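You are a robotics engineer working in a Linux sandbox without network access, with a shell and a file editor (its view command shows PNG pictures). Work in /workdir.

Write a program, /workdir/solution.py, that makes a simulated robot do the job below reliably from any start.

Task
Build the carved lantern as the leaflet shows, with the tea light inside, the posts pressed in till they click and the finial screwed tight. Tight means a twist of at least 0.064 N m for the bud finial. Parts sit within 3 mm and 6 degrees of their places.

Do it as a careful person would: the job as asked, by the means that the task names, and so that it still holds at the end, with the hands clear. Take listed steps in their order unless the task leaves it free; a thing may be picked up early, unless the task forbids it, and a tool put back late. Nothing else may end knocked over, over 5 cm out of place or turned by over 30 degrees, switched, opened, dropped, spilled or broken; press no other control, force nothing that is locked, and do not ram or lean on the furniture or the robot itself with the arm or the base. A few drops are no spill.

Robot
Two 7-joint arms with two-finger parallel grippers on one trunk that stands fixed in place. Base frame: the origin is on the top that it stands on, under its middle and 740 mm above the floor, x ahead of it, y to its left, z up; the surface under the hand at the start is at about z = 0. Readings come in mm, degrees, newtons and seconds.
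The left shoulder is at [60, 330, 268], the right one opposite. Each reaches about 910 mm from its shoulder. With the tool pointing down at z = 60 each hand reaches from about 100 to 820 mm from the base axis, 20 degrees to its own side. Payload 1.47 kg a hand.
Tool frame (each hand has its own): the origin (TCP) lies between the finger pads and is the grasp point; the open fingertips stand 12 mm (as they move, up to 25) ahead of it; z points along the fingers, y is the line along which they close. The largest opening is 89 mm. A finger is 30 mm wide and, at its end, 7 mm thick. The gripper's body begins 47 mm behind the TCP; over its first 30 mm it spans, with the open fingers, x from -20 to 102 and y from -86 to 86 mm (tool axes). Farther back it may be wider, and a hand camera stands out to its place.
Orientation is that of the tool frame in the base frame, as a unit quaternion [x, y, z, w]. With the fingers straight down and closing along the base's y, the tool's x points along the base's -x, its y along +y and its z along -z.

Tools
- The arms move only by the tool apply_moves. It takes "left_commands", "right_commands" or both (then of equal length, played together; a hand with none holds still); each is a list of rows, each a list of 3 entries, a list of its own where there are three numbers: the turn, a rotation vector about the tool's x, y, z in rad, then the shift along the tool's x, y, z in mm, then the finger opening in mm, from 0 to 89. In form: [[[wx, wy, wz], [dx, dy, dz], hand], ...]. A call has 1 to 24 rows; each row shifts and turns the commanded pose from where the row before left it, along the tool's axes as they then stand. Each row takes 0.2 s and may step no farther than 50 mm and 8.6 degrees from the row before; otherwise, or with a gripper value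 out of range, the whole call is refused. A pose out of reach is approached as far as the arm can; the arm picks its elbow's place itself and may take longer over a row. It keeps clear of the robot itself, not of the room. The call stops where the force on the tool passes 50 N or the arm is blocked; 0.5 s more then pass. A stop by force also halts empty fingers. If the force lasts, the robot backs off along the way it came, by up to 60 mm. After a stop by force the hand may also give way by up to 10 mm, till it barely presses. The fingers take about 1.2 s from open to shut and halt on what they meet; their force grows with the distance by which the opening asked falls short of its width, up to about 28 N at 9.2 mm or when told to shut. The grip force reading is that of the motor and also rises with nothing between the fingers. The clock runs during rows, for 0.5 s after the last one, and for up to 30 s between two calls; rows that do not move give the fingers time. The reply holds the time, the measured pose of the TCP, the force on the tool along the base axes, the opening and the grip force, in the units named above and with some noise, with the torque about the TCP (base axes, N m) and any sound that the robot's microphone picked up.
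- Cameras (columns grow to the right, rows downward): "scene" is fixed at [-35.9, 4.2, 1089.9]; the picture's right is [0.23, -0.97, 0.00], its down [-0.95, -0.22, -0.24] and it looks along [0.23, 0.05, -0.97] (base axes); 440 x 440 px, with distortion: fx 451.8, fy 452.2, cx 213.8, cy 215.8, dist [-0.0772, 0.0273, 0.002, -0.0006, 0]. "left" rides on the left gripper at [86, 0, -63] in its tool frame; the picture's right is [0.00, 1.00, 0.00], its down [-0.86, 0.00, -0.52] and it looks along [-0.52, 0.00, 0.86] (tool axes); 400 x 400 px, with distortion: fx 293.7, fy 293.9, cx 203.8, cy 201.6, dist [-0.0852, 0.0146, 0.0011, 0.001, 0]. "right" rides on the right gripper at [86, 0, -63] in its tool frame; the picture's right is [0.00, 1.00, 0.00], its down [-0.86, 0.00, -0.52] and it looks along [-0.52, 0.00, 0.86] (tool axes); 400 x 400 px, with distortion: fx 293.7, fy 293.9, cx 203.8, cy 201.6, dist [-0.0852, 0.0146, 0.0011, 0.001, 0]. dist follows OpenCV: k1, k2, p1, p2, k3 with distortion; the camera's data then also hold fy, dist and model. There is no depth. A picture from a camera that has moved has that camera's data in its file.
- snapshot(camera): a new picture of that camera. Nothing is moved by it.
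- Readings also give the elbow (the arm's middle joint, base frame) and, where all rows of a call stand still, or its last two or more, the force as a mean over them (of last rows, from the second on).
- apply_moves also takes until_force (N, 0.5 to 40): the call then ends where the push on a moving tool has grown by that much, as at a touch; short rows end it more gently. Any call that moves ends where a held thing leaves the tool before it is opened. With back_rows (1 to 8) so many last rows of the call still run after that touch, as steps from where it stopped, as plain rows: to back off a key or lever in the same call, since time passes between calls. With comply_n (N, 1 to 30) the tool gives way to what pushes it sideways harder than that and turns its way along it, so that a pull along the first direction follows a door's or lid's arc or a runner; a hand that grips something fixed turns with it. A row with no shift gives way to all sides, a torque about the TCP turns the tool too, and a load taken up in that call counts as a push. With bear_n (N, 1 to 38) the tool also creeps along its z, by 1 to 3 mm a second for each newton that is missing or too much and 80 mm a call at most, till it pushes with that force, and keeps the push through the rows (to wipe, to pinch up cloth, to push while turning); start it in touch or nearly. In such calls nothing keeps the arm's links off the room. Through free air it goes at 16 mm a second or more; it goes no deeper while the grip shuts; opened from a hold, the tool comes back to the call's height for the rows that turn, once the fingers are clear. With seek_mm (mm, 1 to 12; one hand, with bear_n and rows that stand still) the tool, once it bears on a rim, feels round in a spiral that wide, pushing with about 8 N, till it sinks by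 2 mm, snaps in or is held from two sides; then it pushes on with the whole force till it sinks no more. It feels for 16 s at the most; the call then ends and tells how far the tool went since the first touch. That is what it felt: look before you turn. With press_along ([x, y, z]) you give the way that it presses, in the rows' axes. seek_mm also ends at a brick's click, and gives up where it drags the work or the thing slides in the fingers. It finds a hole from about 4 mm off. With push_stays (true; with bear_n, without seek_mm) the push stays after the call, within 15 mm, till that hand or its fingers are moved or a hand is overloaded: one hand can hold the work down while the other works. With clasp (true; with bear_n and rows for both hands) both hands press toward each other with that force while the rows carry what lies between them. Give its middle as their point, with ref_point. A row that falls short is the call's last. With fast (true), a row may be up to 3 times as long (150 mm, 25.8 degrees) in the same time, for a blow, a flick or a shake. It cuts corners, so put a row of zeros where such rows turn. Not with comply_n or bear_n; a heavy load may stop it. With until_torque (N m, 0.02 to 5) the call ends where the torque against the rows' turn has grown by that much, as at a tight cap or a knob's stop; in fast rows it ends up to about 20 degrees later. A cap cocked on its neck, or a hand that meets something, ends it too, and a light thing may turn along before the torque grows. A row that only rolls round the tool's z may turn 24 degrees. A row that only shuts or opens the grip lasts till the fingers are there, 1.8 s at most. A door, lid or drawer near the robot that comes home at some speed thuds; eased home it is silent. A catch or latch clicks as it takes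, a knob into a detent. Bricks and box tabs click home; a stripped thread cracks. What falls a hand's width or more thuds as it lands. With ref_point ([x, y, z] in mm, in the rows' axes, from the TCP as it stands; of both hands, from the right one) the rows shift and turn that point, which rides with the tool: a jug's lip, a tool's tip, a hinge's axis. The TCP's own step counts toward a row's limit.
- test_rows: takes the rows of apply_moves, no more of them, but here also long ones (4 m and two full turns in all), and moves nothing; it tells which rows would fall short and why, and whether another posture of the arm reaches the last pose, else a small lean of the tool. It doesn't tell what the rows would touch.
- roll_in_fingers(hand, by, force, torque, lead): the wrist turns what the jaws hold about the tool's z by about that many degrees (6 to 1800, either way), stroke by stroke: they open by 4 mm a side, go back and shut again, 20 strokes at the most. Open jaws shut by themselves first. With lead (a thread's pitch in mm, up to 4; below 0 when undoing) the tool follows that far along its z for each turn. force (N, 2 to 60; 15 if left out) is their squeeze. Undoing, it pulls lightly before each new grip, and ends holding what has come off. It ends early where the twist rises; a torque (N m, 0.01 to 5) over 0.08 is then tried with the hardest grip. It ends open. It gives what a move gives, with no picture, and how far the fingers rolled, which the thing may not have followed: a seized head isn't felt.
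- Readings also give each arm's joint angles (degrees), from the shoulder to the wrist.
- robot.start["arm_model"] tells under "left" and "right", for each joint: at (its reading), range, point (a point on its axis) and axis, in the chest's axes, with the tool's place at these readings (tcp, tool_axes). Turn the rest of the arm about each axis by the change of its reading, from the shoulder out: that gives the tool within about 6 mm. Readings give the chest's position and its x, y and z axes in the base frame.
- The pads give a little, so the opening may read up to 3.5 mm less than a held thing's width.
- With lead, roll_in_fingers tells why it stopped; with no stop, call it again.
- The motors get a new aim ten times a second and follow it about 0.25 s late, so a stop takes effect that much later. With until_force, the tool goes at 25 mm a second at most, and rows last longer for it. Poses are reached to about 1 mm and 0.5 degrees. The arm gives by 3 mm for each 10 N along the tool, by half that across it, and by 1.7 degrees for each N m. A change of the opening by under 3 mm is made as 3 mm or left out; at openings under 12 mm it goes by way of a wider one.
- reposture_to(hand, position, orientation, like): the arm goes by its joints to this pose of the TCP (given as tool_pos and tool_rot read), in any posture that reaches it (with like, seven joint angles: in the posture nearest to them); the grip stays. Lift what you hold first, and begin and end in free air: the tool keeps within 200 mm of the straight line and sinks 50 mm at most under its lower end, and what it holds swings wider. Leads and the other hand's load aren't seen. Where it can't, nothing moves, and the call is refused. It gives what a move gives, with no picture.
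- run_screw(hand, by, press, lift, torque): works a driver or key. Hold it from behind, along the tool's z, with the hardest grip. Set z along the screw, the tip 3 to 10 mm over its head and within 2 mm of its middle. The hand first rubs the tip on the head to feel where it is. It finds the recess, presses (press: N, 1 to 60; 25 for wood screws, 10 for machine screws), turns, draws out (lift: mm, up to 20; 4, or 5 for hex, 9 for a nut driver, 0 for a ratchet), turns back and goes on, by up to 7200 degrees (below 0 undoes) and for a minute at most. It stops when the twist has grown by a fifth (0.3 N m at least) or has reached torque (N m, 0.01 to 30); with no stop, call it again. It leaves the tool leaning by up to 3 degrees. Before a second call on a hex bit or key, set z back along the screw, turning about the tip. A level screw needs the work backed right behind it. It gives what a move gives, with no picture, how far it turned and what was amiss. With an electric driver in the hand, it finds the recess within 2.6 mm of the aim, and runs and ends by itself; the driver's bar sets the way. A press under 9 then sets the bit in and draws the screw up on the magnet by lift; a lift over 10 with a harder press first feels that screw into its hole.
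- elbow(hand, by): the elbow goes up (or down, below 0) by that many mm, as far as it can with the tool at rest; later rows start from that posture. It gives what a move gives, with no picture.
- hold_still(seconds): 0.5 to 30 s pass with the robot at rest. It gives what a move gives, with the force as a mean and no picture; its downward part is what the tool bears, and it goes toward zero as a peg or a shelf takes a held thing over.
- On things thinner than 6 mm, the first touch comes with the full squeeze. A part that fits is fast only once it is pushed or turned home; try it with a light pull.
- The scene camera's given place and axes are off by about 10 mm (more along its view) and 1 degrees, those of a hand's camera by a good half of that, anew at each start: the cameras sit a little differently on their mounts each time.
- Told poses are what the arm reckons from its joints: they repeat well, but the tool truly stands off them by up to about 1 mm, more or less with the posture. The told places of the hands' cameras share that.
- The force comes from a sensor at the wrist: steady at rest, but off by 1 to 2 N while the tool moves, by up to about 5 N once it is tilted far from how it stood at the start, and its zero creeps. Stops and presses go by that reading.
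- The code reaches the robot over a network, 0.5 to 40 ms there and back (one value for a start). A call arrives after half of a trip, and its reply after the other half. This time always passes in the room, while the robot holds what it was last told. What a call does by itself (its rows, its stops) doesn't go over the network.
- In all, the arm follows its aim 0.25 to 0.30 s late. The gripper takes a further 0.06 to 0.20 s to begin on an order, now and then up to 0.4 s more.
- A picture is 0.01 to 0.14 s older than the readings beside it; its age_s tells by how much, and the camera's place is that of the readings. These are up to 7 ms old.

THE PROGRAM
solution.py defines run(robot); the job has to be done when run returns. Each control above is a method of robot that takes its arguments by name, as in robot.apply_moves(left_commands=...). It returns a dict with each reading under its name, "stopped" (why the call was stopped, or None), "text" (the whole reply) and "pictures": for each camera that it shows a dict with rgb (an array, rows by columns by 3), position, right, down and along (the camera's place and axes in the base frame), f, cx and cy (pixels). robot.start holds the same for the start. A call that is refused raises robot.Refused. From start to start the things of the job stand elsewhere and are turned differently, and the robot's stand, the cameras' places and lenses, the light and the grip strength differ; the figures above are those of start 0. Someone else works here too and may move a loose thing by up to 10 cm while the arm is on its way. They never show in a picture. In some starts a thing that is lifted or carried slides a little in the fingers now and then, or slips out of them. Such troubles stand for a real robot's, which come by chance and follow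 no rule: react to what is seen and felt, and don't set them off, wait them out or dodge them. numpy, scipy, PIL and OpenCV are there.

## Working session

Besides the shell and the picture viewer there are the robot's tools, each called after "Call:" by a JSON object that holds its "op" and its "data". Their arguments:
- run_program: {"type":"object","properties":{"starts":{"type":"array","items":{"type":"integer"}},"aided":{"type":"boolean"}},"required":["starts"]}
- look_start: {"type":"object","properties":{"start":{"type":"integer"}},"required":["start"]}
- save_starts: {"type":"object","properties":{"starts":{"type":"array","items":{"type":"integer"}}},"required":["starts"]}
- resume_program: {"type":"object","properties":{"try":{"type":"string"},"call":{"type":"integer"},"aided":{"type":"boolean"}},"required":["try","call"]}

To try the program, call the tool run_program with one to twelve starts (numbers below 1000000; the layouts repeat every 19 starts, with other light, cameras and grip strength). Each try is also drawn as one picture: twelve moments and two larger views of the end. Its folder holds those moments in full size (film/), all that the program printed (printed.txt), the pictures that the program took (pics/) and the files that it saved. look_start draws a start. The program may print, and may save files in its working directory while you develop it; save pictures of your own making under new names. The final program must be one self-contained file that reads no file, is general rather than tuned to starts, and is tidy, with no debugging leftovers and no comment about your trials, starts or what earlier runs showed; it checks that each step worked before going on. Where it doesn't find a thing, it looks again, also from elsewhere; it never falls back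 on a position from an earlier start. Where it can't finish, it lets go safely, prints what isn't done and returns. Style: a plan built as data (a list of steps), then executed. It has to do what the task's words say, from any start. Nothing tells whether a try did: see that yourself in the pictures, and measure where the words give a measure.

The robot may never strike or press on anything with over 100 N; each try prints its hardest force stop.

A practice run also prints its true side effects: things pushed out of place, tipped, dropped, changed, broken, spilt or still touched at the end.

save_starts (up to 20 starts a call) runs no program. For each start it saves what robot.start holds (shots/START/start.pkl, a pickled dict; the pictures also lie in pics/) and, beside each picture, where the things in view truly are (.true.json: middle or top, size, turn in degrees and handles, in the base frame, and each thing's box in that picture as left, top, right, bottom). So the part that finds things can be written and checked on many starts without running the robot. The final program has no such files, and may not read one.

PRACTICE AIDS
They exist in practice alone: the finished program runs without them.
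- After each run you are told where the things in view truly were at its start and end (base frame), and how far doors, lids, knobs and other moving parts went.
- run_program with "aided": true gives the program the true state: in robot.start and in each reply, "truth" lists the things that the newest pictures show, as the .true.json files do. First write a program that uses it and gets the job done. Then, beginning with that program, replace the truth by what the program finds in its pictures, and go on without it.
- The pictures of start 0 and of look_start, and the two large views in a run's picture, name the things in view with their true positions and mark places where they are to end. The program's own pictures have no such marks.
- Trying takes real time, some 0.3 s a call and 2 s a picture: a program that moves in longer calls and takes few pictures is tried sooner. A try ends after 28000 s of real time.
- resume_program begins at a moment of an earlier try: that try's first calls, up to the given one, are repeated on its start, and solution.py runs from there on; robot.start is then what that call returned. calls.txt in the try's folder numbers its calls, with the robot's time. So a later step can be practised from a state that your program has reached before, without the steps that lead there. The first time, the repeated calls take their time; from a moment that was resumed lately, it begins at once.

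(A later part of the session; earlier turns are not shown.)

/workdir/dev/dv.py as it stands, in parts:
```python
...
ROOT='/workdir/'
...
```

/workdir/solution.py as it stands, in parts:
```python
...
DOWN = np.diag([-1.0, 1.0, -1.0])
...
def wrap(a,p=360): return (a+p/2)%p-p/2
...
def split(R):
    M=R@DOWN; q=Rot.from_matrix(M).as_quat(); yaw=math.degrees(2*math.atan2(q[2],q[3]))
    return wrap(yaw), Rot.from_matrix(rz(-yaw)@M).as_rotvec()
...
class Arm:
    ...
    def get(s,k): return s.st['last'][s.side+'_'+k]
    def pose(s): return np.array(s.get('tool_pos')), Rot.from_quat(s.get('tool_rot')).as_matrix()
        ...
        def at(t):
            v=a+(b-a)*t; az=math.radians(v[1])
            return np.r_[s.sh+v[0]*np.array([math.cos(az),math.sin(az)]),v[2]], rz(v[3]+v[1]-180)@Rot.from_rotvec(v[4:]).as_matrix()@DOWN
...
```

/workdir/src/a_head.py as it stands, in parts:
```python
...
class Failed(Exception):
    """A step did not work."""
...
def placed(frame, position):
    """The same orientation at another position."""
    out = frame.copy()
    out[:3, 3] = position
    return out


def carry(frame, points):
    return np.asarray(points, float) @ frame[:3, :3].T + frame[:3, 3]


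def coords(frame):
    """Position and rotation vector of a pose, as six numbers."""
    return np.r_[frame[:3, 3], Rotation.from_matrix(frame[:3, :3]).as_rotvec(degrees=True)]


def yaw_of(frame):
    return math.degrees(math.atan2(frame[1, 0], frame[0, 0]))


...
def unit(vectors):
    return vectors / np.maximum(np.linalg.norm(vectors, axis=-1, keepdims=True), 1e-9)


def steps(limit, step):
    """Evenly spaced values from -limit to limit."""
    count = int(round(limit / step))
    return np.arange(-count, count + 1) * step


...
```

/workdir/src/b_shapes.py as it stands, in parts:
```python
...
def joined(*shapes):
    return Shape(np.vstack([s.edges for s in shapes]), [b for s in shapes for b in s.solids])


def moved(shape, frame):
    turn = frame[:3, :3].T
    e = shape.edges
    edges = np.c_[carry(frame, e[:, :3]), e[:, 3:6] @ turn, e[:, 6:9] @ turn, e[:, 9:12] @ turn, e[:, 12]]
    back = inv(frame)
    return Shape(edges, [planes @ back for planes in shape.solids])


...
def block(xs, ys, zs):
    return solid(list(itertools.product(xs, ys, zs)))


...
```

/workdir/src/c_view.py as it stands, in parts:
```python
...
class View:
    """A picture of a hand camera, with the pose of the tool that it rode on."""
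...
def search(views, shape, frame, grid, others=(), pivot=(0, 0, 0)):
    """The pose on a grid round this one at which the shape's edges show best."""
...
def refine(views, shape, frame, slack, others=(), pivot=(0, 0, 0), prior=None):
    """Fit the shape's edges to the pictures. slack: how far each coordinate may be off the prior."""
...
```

View /workdir/out/a.png

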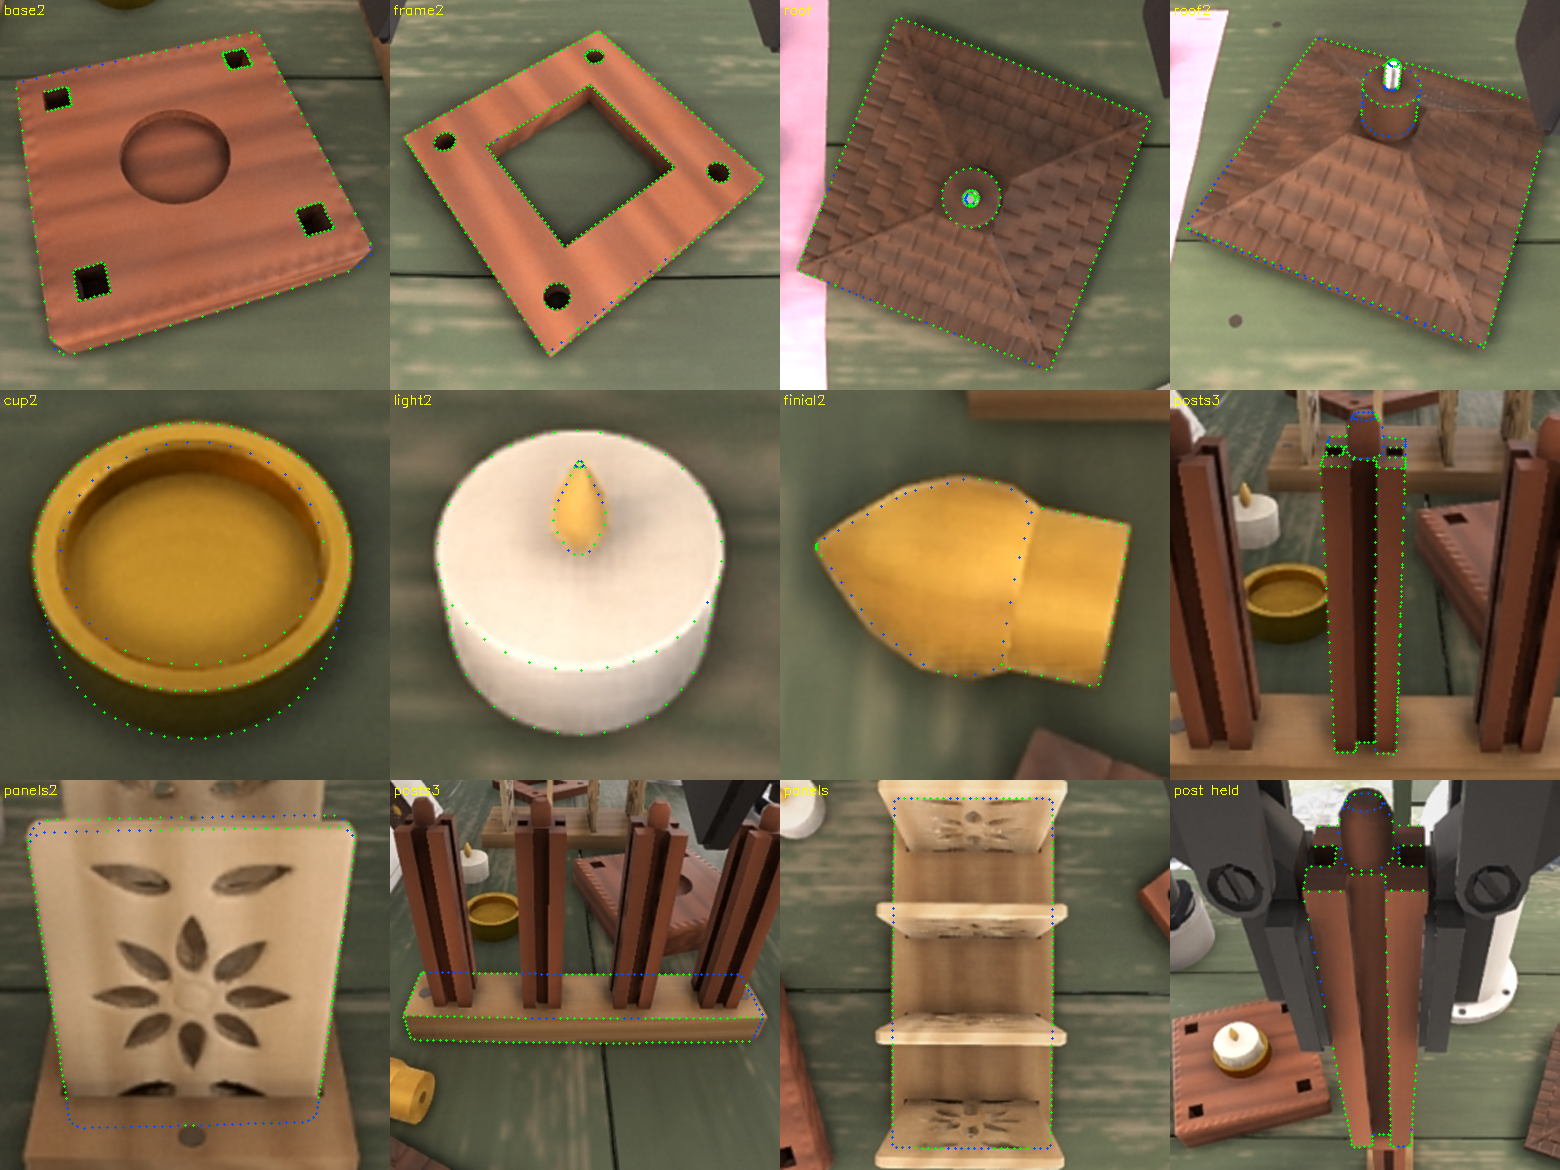

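```bash
cd /workdir; cat > src/d_hand.py <<'E'

# ---------------------------------------------------------------- the hands

def twist_and_swing(tool):
    """A tool's orientation as its yaw and the rotation vector by which it then leans."""
    upright = tool @ DOWN
    _, _, z, w = Rotation.from_matrix(upright[:3, :3]).as_quat()
    yaw = wrap(math.degrees(2 * math.atan2(z, w)))
    return yaw, coords(at(yaw=-yaw) @ upright)[3:]


def tool_at(position, yaw, pitch=0.0, roll=0.0):
    """A tool pointing down; at yaw 0 its camera is on the -x side, and a pitch above 0 lifts the camera."""
    return placed(at(yaw=yaw) @ pose(turn=(roll, pitch, 0)) @ DOWN, position)


class Hand:
    """One arm with its gripper and camera."""

    def __init__(self, robot, readings, side):
        self.robot, self.readings, self.side = robot, readings, side
        self.sign = 1 if side == "left" else -1
        self.shoulder = np.array([60.0, 330.0 * self.sign])
        self.mount = MOUNT
        self.opening = 89.0
        self.aim = self.tool
        self.heard = ""

    def read(self, name):
        return np.array(self.readings[f"{self.side}_{name}"], float)

    @property
    def tool(self):
        return pose(self.read("tool_pos"), Rotation.from_quat(self.read("tool_rot")).as_rotvec(degrees=True))

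    @property
    def width(self):
        return float(self.read("gripper_width"))

    def call(self, control, **arguments):
        reply = getattr(self.robot, control)(**arguments)
        self.readings.update(reply)
        self.heard += " ".join(line for line in reply["text"].splitlines() if line.startswith("heard"))
        return reply

    def look(self):
        picture = self.robot.snapshot(camera=self.side)["pictures"][self.side]
        return View(picture, self.read("tool_pos"), self.width, self.mount)

    def polar(self, tool):
        """Distance and bearing from the shoulder, and the wrist's turn from 'camera outward'."""
        offset = tool[:2, 3] - self.shoulder
        bearing = math.degrees(math.atan2(offset[1], offset[0]))
        return norm(offset), bearing, wrap(twist_and_swing(tool)[0] - bearing + 180)

    def rows(self, poses):
        moves = [coords(inv(a) @ b) for a, b in zip([self.aim] + poses, poses)]
        return [[np.radians(m[3:]).tolist(), m[:3].tolist(), float(self.opening)] for m in moves]

    def play(self, poses, **options):
        """Run through the poses. Returns why the arm stopped, or None."""
        for first in range(0, len(poses), 24):
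            part, start = poses[first:first + 24], self.aim
            stopped = self.call("apply_moves", **{self.side + "_commands": self.rows(part)}, **options)["stopped"]
            self.aim = part[-1]
            if stopped:
                way = unit(self.aim[:3, 3] - start[:3, 3])
                along = placed(self.aim, start[:3, 3] + way * (way @ (self.tool[:3, 3] - start[:3, 3])))
                off = coords(inv(along) @ self.tool)
                self.aim = along if norm(off[:3]) < 3 and norm(off[3:]) < 2 else self.tool
                return stopped
        return None

    def move(self, poses):
        """Run through the poses in free air, and check that the tool got there."""
        stopped = self.play(poses)
        off = coords(inv(self.aim) @ self.tool)
        if stopped or norm(off[:3]) > 4 or norm(off[3:]) > 3:
            self.aim = self.tool
            raise Failed(f"the {self.side} hand did not get to where it was sent ({stopped or 'out of reach'})")
        self.aim = self.aim @ pose(0.35 * off[:3], 0.35 * off[3:])

    def straight(self, goal, step=40.0, start=None):
        start = self.aim if start is None else start
        turn = coords(inv(start) @ goal)[3:]
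        shift = goal[:3, 3] - start[:3, 3]
        count = max(1, math.ceil(norm(shift) / step), math.ceil(norm(turn) / 8))
        return [placed(start @ pose(turn=turn * k / count), start[:3, 3] + shift * k / count)
                for k in range(1, count + 1)]

    def arc(self, goal, start=None):
        """Poses on a way round the shoulder that keeps the wrist off the ends of its range."""
        start = self.aim if start is None else start
        ends = np.array([np.r_[self.polar(t), t[2, 3], twist_and_swing(t)[1]] for t in (start, goal)])
        wrist = self.sign * self.read("joint angles")[6]
        if abs(ends[0, 2]) > 140 and abs(wrist) > 100:
            ends[0, 2] = wrist + wrap(ends[0, 2] - wrist)
        for count in itertools.count(1):
            poses = []
            for radius, bearing, twist, z, *swing in np.linspace(*ends, count + 1):
                spot = at(*self.shoulder, z, bearing) @ at(radius)
                poses.append(spot @ at(yaw=twist - 180) @ pose(turn=swing) @ DOWN)
            moves = np.array([coords(inv(a) @ b) for a, b in zip(poses, poses[1:])])
            if norm(moves[:, :3], axis=1).max() < 42 and norm(moves[:, 3:], axis=1).max() < 8.3:
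                return poses[1:]

    def route(self, goal, height):
        """Poses that go up to the height, across, and down to the goal."""
        up = placed(self.aim, (*self.aim[:2, 3], max(height, self.aim[2, 3])))
        over = placed(goal, (*goal[:2, 3], max(height, goal[2, 3])))
        poses = self.straight(up) if up[2, 3] > self.aim[2, 3] + 1 else []
        poses += self.arc(over, up)
        return poses + (self.straight(goal, start=over) if over[2, 3] > goal[2, 3] + 1 else [])

    def go(self, goal, height):
        self.move(self.route(goal, height))

    def line(self, goal, step=40.0):
        self.move(self.straight(goal, step))

    def lifted(self, by):
        return at(z=by) @ self.aim

    def grip(self, width):
        self.opening = width
        self.play([self.aim])

    def lower(self, by, force, step=2.0):
        """Go down by that much, or until the push has grown by the force. Returns whether it touched."""
        return self.play(self.straight(self.lifted(-by), step), until_force=force) is not None

    def force(self):
        """The mean force on the resting tool."""
        self.call("hold_still", seconds=0.5)
        return self.read("ft_force")

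    def facing(self, target, yaw, pitch, distance, aside=(0.0, 0.0)):
        """The tool's pose from which the camera sees the target at that distance."""
        tool = tool_at((0, 0, 0), yaw, pitch)
        return placed(tool, np.asarray(target, float) - carry(tool @ self.mount, (*aside, distance)))

    def outward(self, position):
        """The yaw at which the camera is on the side away from the shoulder."""
        return self.polar(pose(position))[1] + 180

E
cat > src/e_calib.py <<'E'

# ---------------------------------------------------------------- camera calibration

# Wrist turn, pitch, distance and the base's place off the picture's middle.
CALIBRATION_VIEWS = ((-110, 31, 250, (70, -45)), (-110, 0, 250, (-60, -30)), (-40, -8, 270, (0, 20)),
                     (-40, 31, 250, (-75, -50)), (40, 31, 250, (0, 50)), (40, 5, 250, (70, -50)),
                     (110, -8, 270, (0, -40)), (110, 31, 250, (-70, -45)))


def solve_mount(sightings, base):
    """The camera's pose on the tool and the base's pose that agree best with all sightings.

    A sighting holds the tool's pose, the base's pose in the camera's frame and that fit's information.
    """
    top = at(z=BASE_TOP)
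    arm_error = np.diag(np.array([0.3, 0.3, 0.3, 0.08, 0.08, 0.08]) ** 2)
    whiten = [inv(np.linalg.cholesky(4 * inv(information + 1e-3 * np.eye(6)) + arm_error))
              for _, _, information in sightings]

    def poses(values):
        return MOUNT @ pose(values[:3], values[3:6]), base @ at(values[6], values[7], 0, values[8])

    def misfit(values):
        mount, where = poses(values)
        gaps = [w @ coords(inv(tool @ mount @ seen @ top) @ where @ top)
                for w, (tool, seen, _) in zip(whiten, sightings)]
        return np.r_[np.concatenate(gaps), values / np.array([6, 6, 6, 0.7, 0.7, 0.7, 30, 30, 10])]

    result = least_squares(misfit, np.zeros(9), loss="soft_l1", f_scale=2.0)
    return (*poses(result.x), np.abs(result.fun[:-9]).max())


def sight_base(view, base, others, reach):
    grid = (steps(reach, 1.5), steps(reach, 1.5), steps(reach / 2, 8), 0, 0, steps(reach / 4, 2))
    rough = search([view], BASE, base, grid, others)
    rough = refine([view], BASE, rough, (5, 5, 10, 1, 1, 3), others, (0, 0, BASE_TOP))
    fit = refine([view], joined(MORTISES, block((-65, 65), (-65, 65), (0, BASE_TOP))), rough.pose,
                 (5, 5, 10, 3, 3, 3), others, (0, 0, BASE_TOP))
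    if rough.score > 0.55 and fit.score > 0.7 and fit.count > 60:
        return view.tool, inv(view.camera) @ fit.pose, fit.information
    return None


def calibrate(hand, base, others):
    """Find the camera's true place on the hand from views of the bare base. Returns the base's pose."""
    sightings, worst = [], 0.0
    views = CALIBRATION_VIEWS[::1 if hand.polar(hand.aim)[2] < 0 else -1]
    for twist, pitch, distance, aside in views:
        middle = carry(base, (0, 0, BASE_TOP))
        tool = hand.facing(middle, hand.outward(middle) + twist, pitch, distance, aside)
        while tool[2, 3] < 180:
            distance += 10
            tool = hand.facing(middle, hand.outward(middle) + twist, pitch, distance, aside)
        hand.go(tool, 180)
        sighting = sight_base(hand.look(), base, others, 8 if len(sightings) > 2 else 20)
        if sighting:
            sightings.append(sighting)
            hand.mount, base, worst = solve_mount(sightings, base)
        print("calib", hand.side, bool(sighting), coords(inv(MOUNT) @ hand.mount), coords(base), worst)  # dev
    if len(sightings) < 5 or worst > 6:
        raise Failed(f"the {hand.side} camera could not be calibrated")
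    return base

E
cat > dev/rec.py <<'E'

# ---- development recorder
import pickle as _pickle
np.set_printoptions(precision=2, suppress=True, linewidth=220)
class Recorder:
    def __init__(s, robot):
        s._r=robot; s.start=robot.start; s.Refused=robot.Refused; s._last=dict(robot.start); s._n=0; s._k=0; s._f=open('shots.pk','wb'); s._log=open('log.txt','w'); s.tag=''; s.hands={}
    def __getattr__(s, name):
        fn=getattr(s._r,name)
        def call(**kw):
            s._n+=1
            r=fn(**kw)
            if name=='snapshot':
                c=kw['camera']; p=dict(r['pictures'][c]); p['cam']=c; p['name']=f"c{s._n} {s.tag}"; p['truth']=r.get('truth'); p['call']=s._n
                for h in ('left','right'):
                    for k in ('tool_pos','tool_rot','gripper_width'): p[h+'_'+k]=s._last[h+'_'+k]
                if c in s.hands: p['mount']=s.hands[c].mount
                _pickle.dump(p,s._f); s._f.flush(); print(s._n,'snap',c,'#',s._k,file=s._log); s._k+=1
            elif name=='test_rows': print(s._n,'test',r['text'][:200],file=s._log)
            else:
                s._last.update(r); h=kw.get('hand') or ('left' if 'left_commands' in kw else 'right' if 'right_commands' in kw else getattr(s,'_h','left')); s._h=h
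                T=pose(r[h+'_tool_pos'],Rotation.from_quat(r[h+'_tool_rot']).as_rotvec(degrees=True)); y,sw=twist_and_swing(T)
                ex=[l[:110] if not l.startswith('stopped in row') or 'as much as was asked' not in l else 'TOUCH' for l in r['text'].split('\n') if not l.startswith(('left_','right_','chest','time','truth','left joints','right joints'))]
                o={k:v for k,v in kw.items() if 'commands' not in k and k!='hand'}
                s.line=f"{s._n} t{r['time']} {name[:5]} {h[0]} {T[:3,3]} y{y:.1f} {sw[:2]} F{r[h+'_ft_force']} T{r[h+'_ft_torque']} w{r[h+'_gripper_width']} g{r[h+'_grasp_force']} J7 {r[h+'_joint angles'][6]} el{r[h+'_elbow'][2]:.0f} {o or ''} {ex or ''}"
                print(s.line,file=s._log); s._log.flush()
            return r
        return call
E
cat >> dev/dv.py <<'E'
def load(run):
    d=glob.glob(ROOT+f'runs/{int(run):03d}_*')[0]; out=[]
    with open(d+'/shots.pk','rb') as f:
        while True:
            try: out.append(pickle.load(f))
            except EOFError: return out
E
cat > dev/build.py <<'E'
import sys, glob, re
src=''.join(open(f).read() for f in sorted(glob.glob('/workdir/src/*.py')))
if sys.argv[1]=='final':
    src=''.join(l for l in src.splitlines(True) if not l.rstrip().endswith('# dev')).rstrip()+'\n'
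    src=re.sub(r'\n{4,}','\n\n\n',src)
else:
    src+=open('/workdir/dev/rec.py').read()+open(sys.argv[1]).read()
open('/workdir/solution.py','w').write(src); compile(src,'s','exec'); print(len(src.splitlines()),'lines')
E
cat > dev/x1.py <<'E'
def find(r,name): return [t for t in r['truth'] if t['name']==name]
def run(robot):
    robot=Recorder(robot); rd=dict(robot.start); L=Hand(robot,rd,'left'); R=Hand(robot,rd,'right'); robot.hands={'left':L,'right':R}
    base=at(181,128,0,-74)
    posts=[at(181+52*k,260,6) for k in range(4)]; panels=[at(181+52*k,-40,4) for k in range(4)]
    others=[b for p in posts for b in moved(block((-11,11),(-11,11),(0,135)),p).solids]+[b for p in panels for b in moved(PANEL,p).solids]
    L.go(tool_at((270,560,330),200),330)
    base=calibrate(R,base,others); R.go(tool_at((270,-560,330),160),330)
    base=calibrate(L,base,others)
    L.opening=40; L.go(tool_at((337,260,112),180),190); L.grip(0); L.line(L.lifted(30),10)
    held=inv(L.tool)@placed(at(yaw=180),L.tool[:3,3]-(0,0,106))
    m=base@at(46,46,10); D=tool_at(m[:3,3]+(0,0,106+16+3),yaw_of(base)+180)
    L.go(D,280); ot=others[:3]
    def see():
        nonlocal base, held
        v=L.look(); f=refine([v],POST,v.tool@held,(2,.5,2,.3,2,.5),pivot=(0,0,106)); held=inv(v.tool)@f.pose
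        b=refine([v],BASE,base,(2,2,0,0,0,2),moved(block((-12,12),(-12,12),(0,135)),f.pose).solids); base=b.pose
        print('see',coords(inv(base@at(46,46,10,180))@f.pose),round(f.score,2),'held',coords(DOWN@held),'base',coords(base)[[0,1,5]],round(b.score,2))
    see()
    for dx,dy in [(0,0)]+[(d,0) for d in (-2,-1.5,-1,-.5,.5,1,1.5,2)]+[(0,d) for d in (-2,-1.5,-1,-.5,.5,1,1.5,2)]:
        m=base@at(46,46,10,180)
        L.line(m@at(dx,dy,16+2.5)@inv(held)); a=coords(inv(m)@L.tool@held)
        t=L.lower(9,3,1.0); b=coords(inv(m)@L.tool@held); F=L.force()
        print((dx,dy),'before',a[:3],'after',b[:3],'touch',t,'F',F@m[:3,:3],'T',L.read('ft_torque')@m[:3,:3])
        L.line(L.lifted(16+2.5-b[2]),3)
        if (dx,dy) in ((0,0),(2,0),(0,2),(-.5,0),(0,-.5)): see()
E
python3 dev/build.py dev/x1.py
```

```text
665 lines
```

Call:
{"op": "run_program", "data": {"starts": [0]}}

```text
start 0: the program crashed; ended at 9 s after 4 calls; force stops 0; side effects: none; picture: runs/008_start0/film.png
truly, at the start (base frame, mm): lantern base middle [181.0, 128.0, 13.0], turned -74.0 degrees; brass candle cup middle [329.0, 161.0, 9.0], turned 103.0 degrees; battery tea light middle [365.0, 75.0, 19.0], turned 83.0 degrees; pierced panel middle [181.0, -40.0, 57.0], turned -90.0 degrees; pierced panel middle [233.0, -40.0, 57.0], turned -90.0 degrees; pierced panel middle [285.0, -40.0, 57.0], turned -90.0 degrees; pierced panel middle [337.0, -40.0, 57.0], turned -90.0 degrees; top frame middle [302.0, -229.0, 7.0], turned 38.0 degrees; lantern roof middle [222.0, 464.0, 39.0], turned -112.0 degrees; grooved post middle [181.0, 260.0, 74.0], turned -90.0 degrees; grooved post middle [233.0, 260.0, 74.0], turned -90.0 degrees; grooved post middle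 [285.0, 260.0, 74.0], turned -90.0 degrees; grooved post middle [337.0, 260.0, 74.0], turned -90.0 degrees; bud finial middle [364.0, 318.0, 15.0], turned 167.0 degrees; carved lantern leaflet middle [531.0, 106.0, 133.0], turned -89.0 degrees; round petal middle [369.0, 588.0, 10.0], turned 89.0 degrees
truly, at the end (base frame, mm): lantern base middle [181.0, 128.0, 13.0], turned -74.0 degrees; brass candle cup middle [329.0, 161.0, 9.0], turned 103.0 degrees; battery tea light middle [365.0, 75.0, 19.0], turned 83.0 degrees; pierced panel middle [181.0, -40.0, 57.0], turned -90.0 degrees; pierced panel middle [233.0, -40.0, 57.0], turned -90.0 degrees; pierced panel middle [285.0, -40.0, 57.0], turned -90.0 degrees; pierced panel middle [337.0, -40.0, 57.0], turned -90.0 degrees; top frame middle [302.0, -229.0, 7.0], turned 38.0 degrees; lantern roof middle [222.0, 464.0, 39.0], turned -112.0 degrees; grooved post middle [181.0, 260.0, 74.0], turned -90.0 degrees; grooved post middle [233.0, 260.0, 74.0], turned -90.0 degrees; grooved post middle [285.0, 260.0, 74.0], turned -90.0 degrees; grooved post middle [337.0, 260.0, 74.0], turned -90.0 degrees; bud finial middle [364.0, 318.0, 15.0], turned 167.0 degrees; round petal middle [239.0, 588.0, 10.0], turned -81.0 degrees; round petal middle [304.0, 588.0, 10.0], turned -89.0 degrees
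calib right True [ 0.   -0.16  3.08  0.09  0.11  0.  ] [184.68 128.24   0.     0.     0.   -74.24] 0.1699900955201098
Traceback (most recent call last):
  File "solution.py", line 647, in run
    base=calibrate(R,base,others); R.go(tool_at((270,-560,330),160),330)
  File "solution.py", line 602, in calibrate
    hand.go(tool, 180)
    ~~~~~~~^^^^^^^^^^^
  File "solution.py", line 519, in go
    self.move(self.route(goal, height))
    ~~~~~~~~~^^^^^^^^^^^^^^^^^^^^^^^^^^
  File "solution.py", line 483, in move
    raise Failed(f"the {self.side} hand did not get to where it was sent ({stopped or 'out of reach'})")
<run_path>.Failed: the right hand did not get to where it was sent (out of reach)
```

```bash
cd /workdir; ls; wc -l src/*.py dev/*.py
```

```text
dev
out
pics
runs
shots
solution.py
src
start0
   79 src/a_head.py
  143 src/b_shapes.py
  181 src/c_view.py
  145 src/d_hand.py
   63 src/e_calib.py
   53 dev/ba0.py
    8 dev/build.py
   16 dev/chk.py
   30 dev/dv.py
   22 dev/ik.py
   41 dev/lib0.py
   82 dev/lib1.py
   20 dev/m1.py
    5 dev/m2.py
   13 dev/mont.py
   19 dev/overview.py
   28 dev/rec.py
   16 dev/t1.py
   34 dev/v0.py
   26 dev/x1.py
 1024 total
```

```bash
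cd /workdir; cat src/a_head.py src/b_shapes.py
```

```text
"""Build the carved lantern: cup, tea light, posts, panels, top frame, roof and finial.

Lengths are in mm, angles in degrees, forces in N. A pose is a 4 x 4 matrix.
"""
import itertools
import math
from collections import namedtuple

import cv2
import numpy as np
from scipy.optimize import least_squares
from scipy.spatial import ConvexHull
from scipy.spatial.transform import Rotation


class Failed(Exception):
    """A step did not work."""


# ---------------------------------------------------------------- poses

def pose(position=(0, 0, 0), turn=(0, 0, 0)):
    """The pose with that position and rotation vector."""
    out = np.eye(4)
    out[:3, :3] = Rotation.from_rotvec(np.array(turn, float), degrees=True).as_matrix()
    out[:3, 3] = position
    return out


def at(x=0.0, y=0.0, z=0.0, yaw=0.0):
    return pose((x, y, z), (0, 0, yaw))


def pitched(angle):
    return pose(turn=(0, angle, 0))


def placed(frame, position):
    """The same orientation at another position."""
    out = frame.copy()
    out[:3, 3] = position
    return out


def carry(frame, points):
    return np.asarray(points, float) @ frame[:3, :3].T + frame[:3, 3]


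def coords(frame):
    """Position and rotation vector of a pose, as six numbers."""
    return np.r_[frame[:3, 3], Rotation.from_matrix(frame[:3, :3]).as_rotvec(degrees=True)]


def yaw_of(frame):
    return math.degrees(math.atan2(frame[1, 0], frame[0, 0]))


def lean_of(frame):
    return math.degrees(math.acos(np.clip(frame[2, 2], -1, 1)))


def wrap(angle, period=360.0):
    return (angle + period / 2) % period - period / 2


def unit(vectors):
    return vectors / np.maximum(np.linalg.norm(vectors, axis=-1, keepdims=True), 1e-9)


def steps(limit, step):
    """Evenly spaced values from -limit to limit."""
    count = int(round(limit / step))
    return np.arange(-count, count + 1) * step


inv = np.linalg.inv
norm = np.linalg.norm
DOWN = pitched(180)


# ---------------------------------------------------------------- shapes of the parts

# edges: rows of point, tangent, the two faces' normals and a flag for a sharp crease.
# solids: convex bodies, each as rows of plane equations.
Shape = namedtuple("Shape", "edges solids")


def joined(*shapes):
    return Shape(np.vstack([s.edges for s in shapes]), [b for s in shapes for b in s.solids])


def moved(shape, frame):
    turn = frame[:3, :3].T
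    e = shape.edges
    edges = np.c_[carry(frame, e[:, :3]), e[:, 3:6] @ turn, e[:, 6:9] @ turn, e[:, 9:12] @ turn, e[:, 12]]
    back = inv(frame)
    return Shape(edges, [planes @ back for planes in shape.solids])


def fourfold(shape):
    return joined(*[moved(shape, at(yaw=90 * k)) for k in range(4)])


def solid(points):
    """A convex body that hides what is behind it and has no edges of its own."""
    planes = ConvexHull(np.reshape(points, (-1, 3))).equations
    return Shape(np.zeros((0, 13)), [np.unique(planes.round(5), axis=0)])


def block(xs, ys, zs):
    return solid(list(itertools.product(xs, ys, zs)))


def edge_samples(start, end, first, second, spacing):
    count = max(1, int(round(norm(end - start) / spacing)))
    along = (np.arange(count)[:, None] + 0.5) / count
    tail = np.r_[unit(end - start), first, second, first @ second < 0.6]
    return np.c_[start + along * (end - start), np.tile(tail, (count, 1))]


def loft(rings, spacing=4.0, convex=True):
    """The body through anticlockwise rings of corners, listed from the bottom up."""
    rings = np.array(rings, float)
    ahead = np.roll(rings, -1, axis=1)
    faces = unit(np.cross(ahead[1:] - rings[:-1], rings[1:] - ahead[:-1]))
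    cap = np.tile([0.0, 0.0, 1.0], (1, rings.shape[1], 1))
    layers = np.concatenate([-cap, faces, cap])
    edges = []
    for k, i in np.ndindex(rings.shape[:2]):
        edges.append(edge_samples(rings[k, i], ahead[k, i], layers[k, i], layers[k + 1, i], spacing))
        if k + 1 < len(rings):
            edges.append(edge_samples(rings[k, i], rings[k + 1, i], faces[k, i - 1], faces[k, i], spacing))
    return Shape(np.vstack(edges), solid(rings).solids if convex else [])


def oblong(half_x, half_y, z):
    return [(half_x, half_y, z), (-half_x, half_y, z), (-half_x, -half_y, z), (half_x, -half_y, z)]


def circle(radius, z, count=24):
    turns = np.arange(count) * 2 * np.pi / count
    return np.c_[radius * np.cos(turns), radius * np.sin(turns), np.full(count, z)]


def squared(*profile, spacing=4.0):
    return loft([oblong(half, half, z) for half, z in profile], spacing)


def turned(*profile, count=24):
    return loft([circle(radius, z, count) for radius, z in profile], 2.5)


def opening(ring, spacing=2.5):
    """The rim of a hole in a level face."""
    ring = np.array(ring, float)
    up = np.array([0.0, 0.0, 1.0])
    edges = [edge_samples(a, b, up, unit(np.cross(up, b - a)), spacing)
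             for a, b in zip(ring, np.roll(ring, -1, axis=0))]
    return Shape(np.vstack(edges), [])


PITCH = 46.0            # from the lantern's middle to a post's axis, along either side
BASE_TOP = 26.0
TENON = 16.0
SHOULDER = 125.0        # above a post's foot
POST_LENGTH = 135.0
PANEL_HEIGHT = 106.0
FRAME_TOP = 14.0
SPIGOT = 10.0
NECK_FOOT, NECK_TOP, STUD_TOP = 47.0, 65.0, 77.0
RACK_TOP = 22.0
RACK_SLOTS = (-78.0, -26.0, 26.0, 78.0)


def post_shape():
    corner = [(11, 3.5), (11, 11), (3.5, 11), (3.5, 6), (-3.5, 6)]
    outline = np.vstack([carry(at(yaw=90 * k), [(x, y, 0) for x, y in corner]) for k in range(4)])
    body = loft([outline + (0, 0, TENON), outline + (0, 0, SHOULDER)], convex=False)
    level = np.abs(body.edges[:, 5]) < 0.5
    outer = np.abs(body.edges[:, :2]).max(axis=1) > 10
    ends = loft([outline + (0, 0, TENON), outline + (0, 0, SHOULDER)], 1.8, convex=False).edges
    edges = np.vstack([body.edges[outer & ~level], ends[np.abs(ends[:, 5]) < 0.5]])
    return joined(Shape(edges, []), fourfold(block((3.5, 11), (3.5, 11), (TENON, SHOULDER))),
                  block((-6, 6), (-6, 6), (0, SHOULDER)),
                  turned((5, SHOULDER), (5, POST_LENGTH - 4), (3.3, POST_LENGTH), count=16))


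def panel_shape():
    """Its faces look along x."""
    top = PANEL_HEIGHT
    return loft([oblong(3, half, z) for half, z in ((36, 0), (39, 3), (39, top - 3), (36, top))], 2.5)


MORTISES = fourfold(moved(opening(oblong(6.15, 6.15, BASE_TOP), 1.8), at(PITCH, PITCH)))
BASE = joined(squared((65, 0), (65, 23), (62, BASE_TOP), spacing=7), MORTISES)
FRAME = joined(loft([oblong(61, 61, 0), oblong(61, 61, FRAME_TOP)], convex=False),
               opening(oblong(31.5, 31.5, FRAME_TOP)), fourfold(block((31.5, 61), (-61, 61), (0, FRAME_TOP))),
               fourfold(moved(opening(circle(5.3, FRAME_TOP, 16)), at(PITCH, PITCH))))
STUD = turned((3, NECK_TOP), (3, STUD_TOP - 1.5), (2, STUD_TOP), count=16)
ROOF = joined(squared((71, SPIGOT), (71, SPIGOT + 3), (13, NECK_FOOT)),
              turned((12, NECK_FOOT), (12, NECK_TOP)), STUD)
CUP = joined(turned((24, 0), (24, 18), count=36), opening(circle(20, 18, 36)))
LIGHT = joined(turned((19, 0), (19, 20), count=36), turned((2, 20), (3.5, 26), (0.5, 37), count=12))
FINIAL = joined(turned((12, 0), (12, 14)),
                turned((12, 14), (14.5, 19), (14.5, 24), (10.5, 33), (0.5, 45)))
POST = post_shape()
PANEL = panel_shape()
POST_RACK = loft([oblong(104, 18, 0), oblong(104, 18, RACK_TOP)])
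PANEL_RACK = loft([oblong(104, 47, 0), oblong(104, 47, RACK_TOP)])


def fingertip(width):
    """How far the fingertips stand ahead of the tool's origin at that opening."""
    return float(np.interp(width, (0, 22, 38, 50, 70, 89), (24.7, 25.3, 24.4, 22.8, 18.4, 12.3)))


def finger_shape(width):
    tip, half = fingertip(width), width / 2
    finger = joined(block((-16, 16), (half - 0.3, half + 10), (tip - 62, tip + 1)),
                    block((-19, 19), (half + 5, half + 34), (-60, tip - 30)))
    return joined(finger, moved(finger, at(yaw=180)))
```

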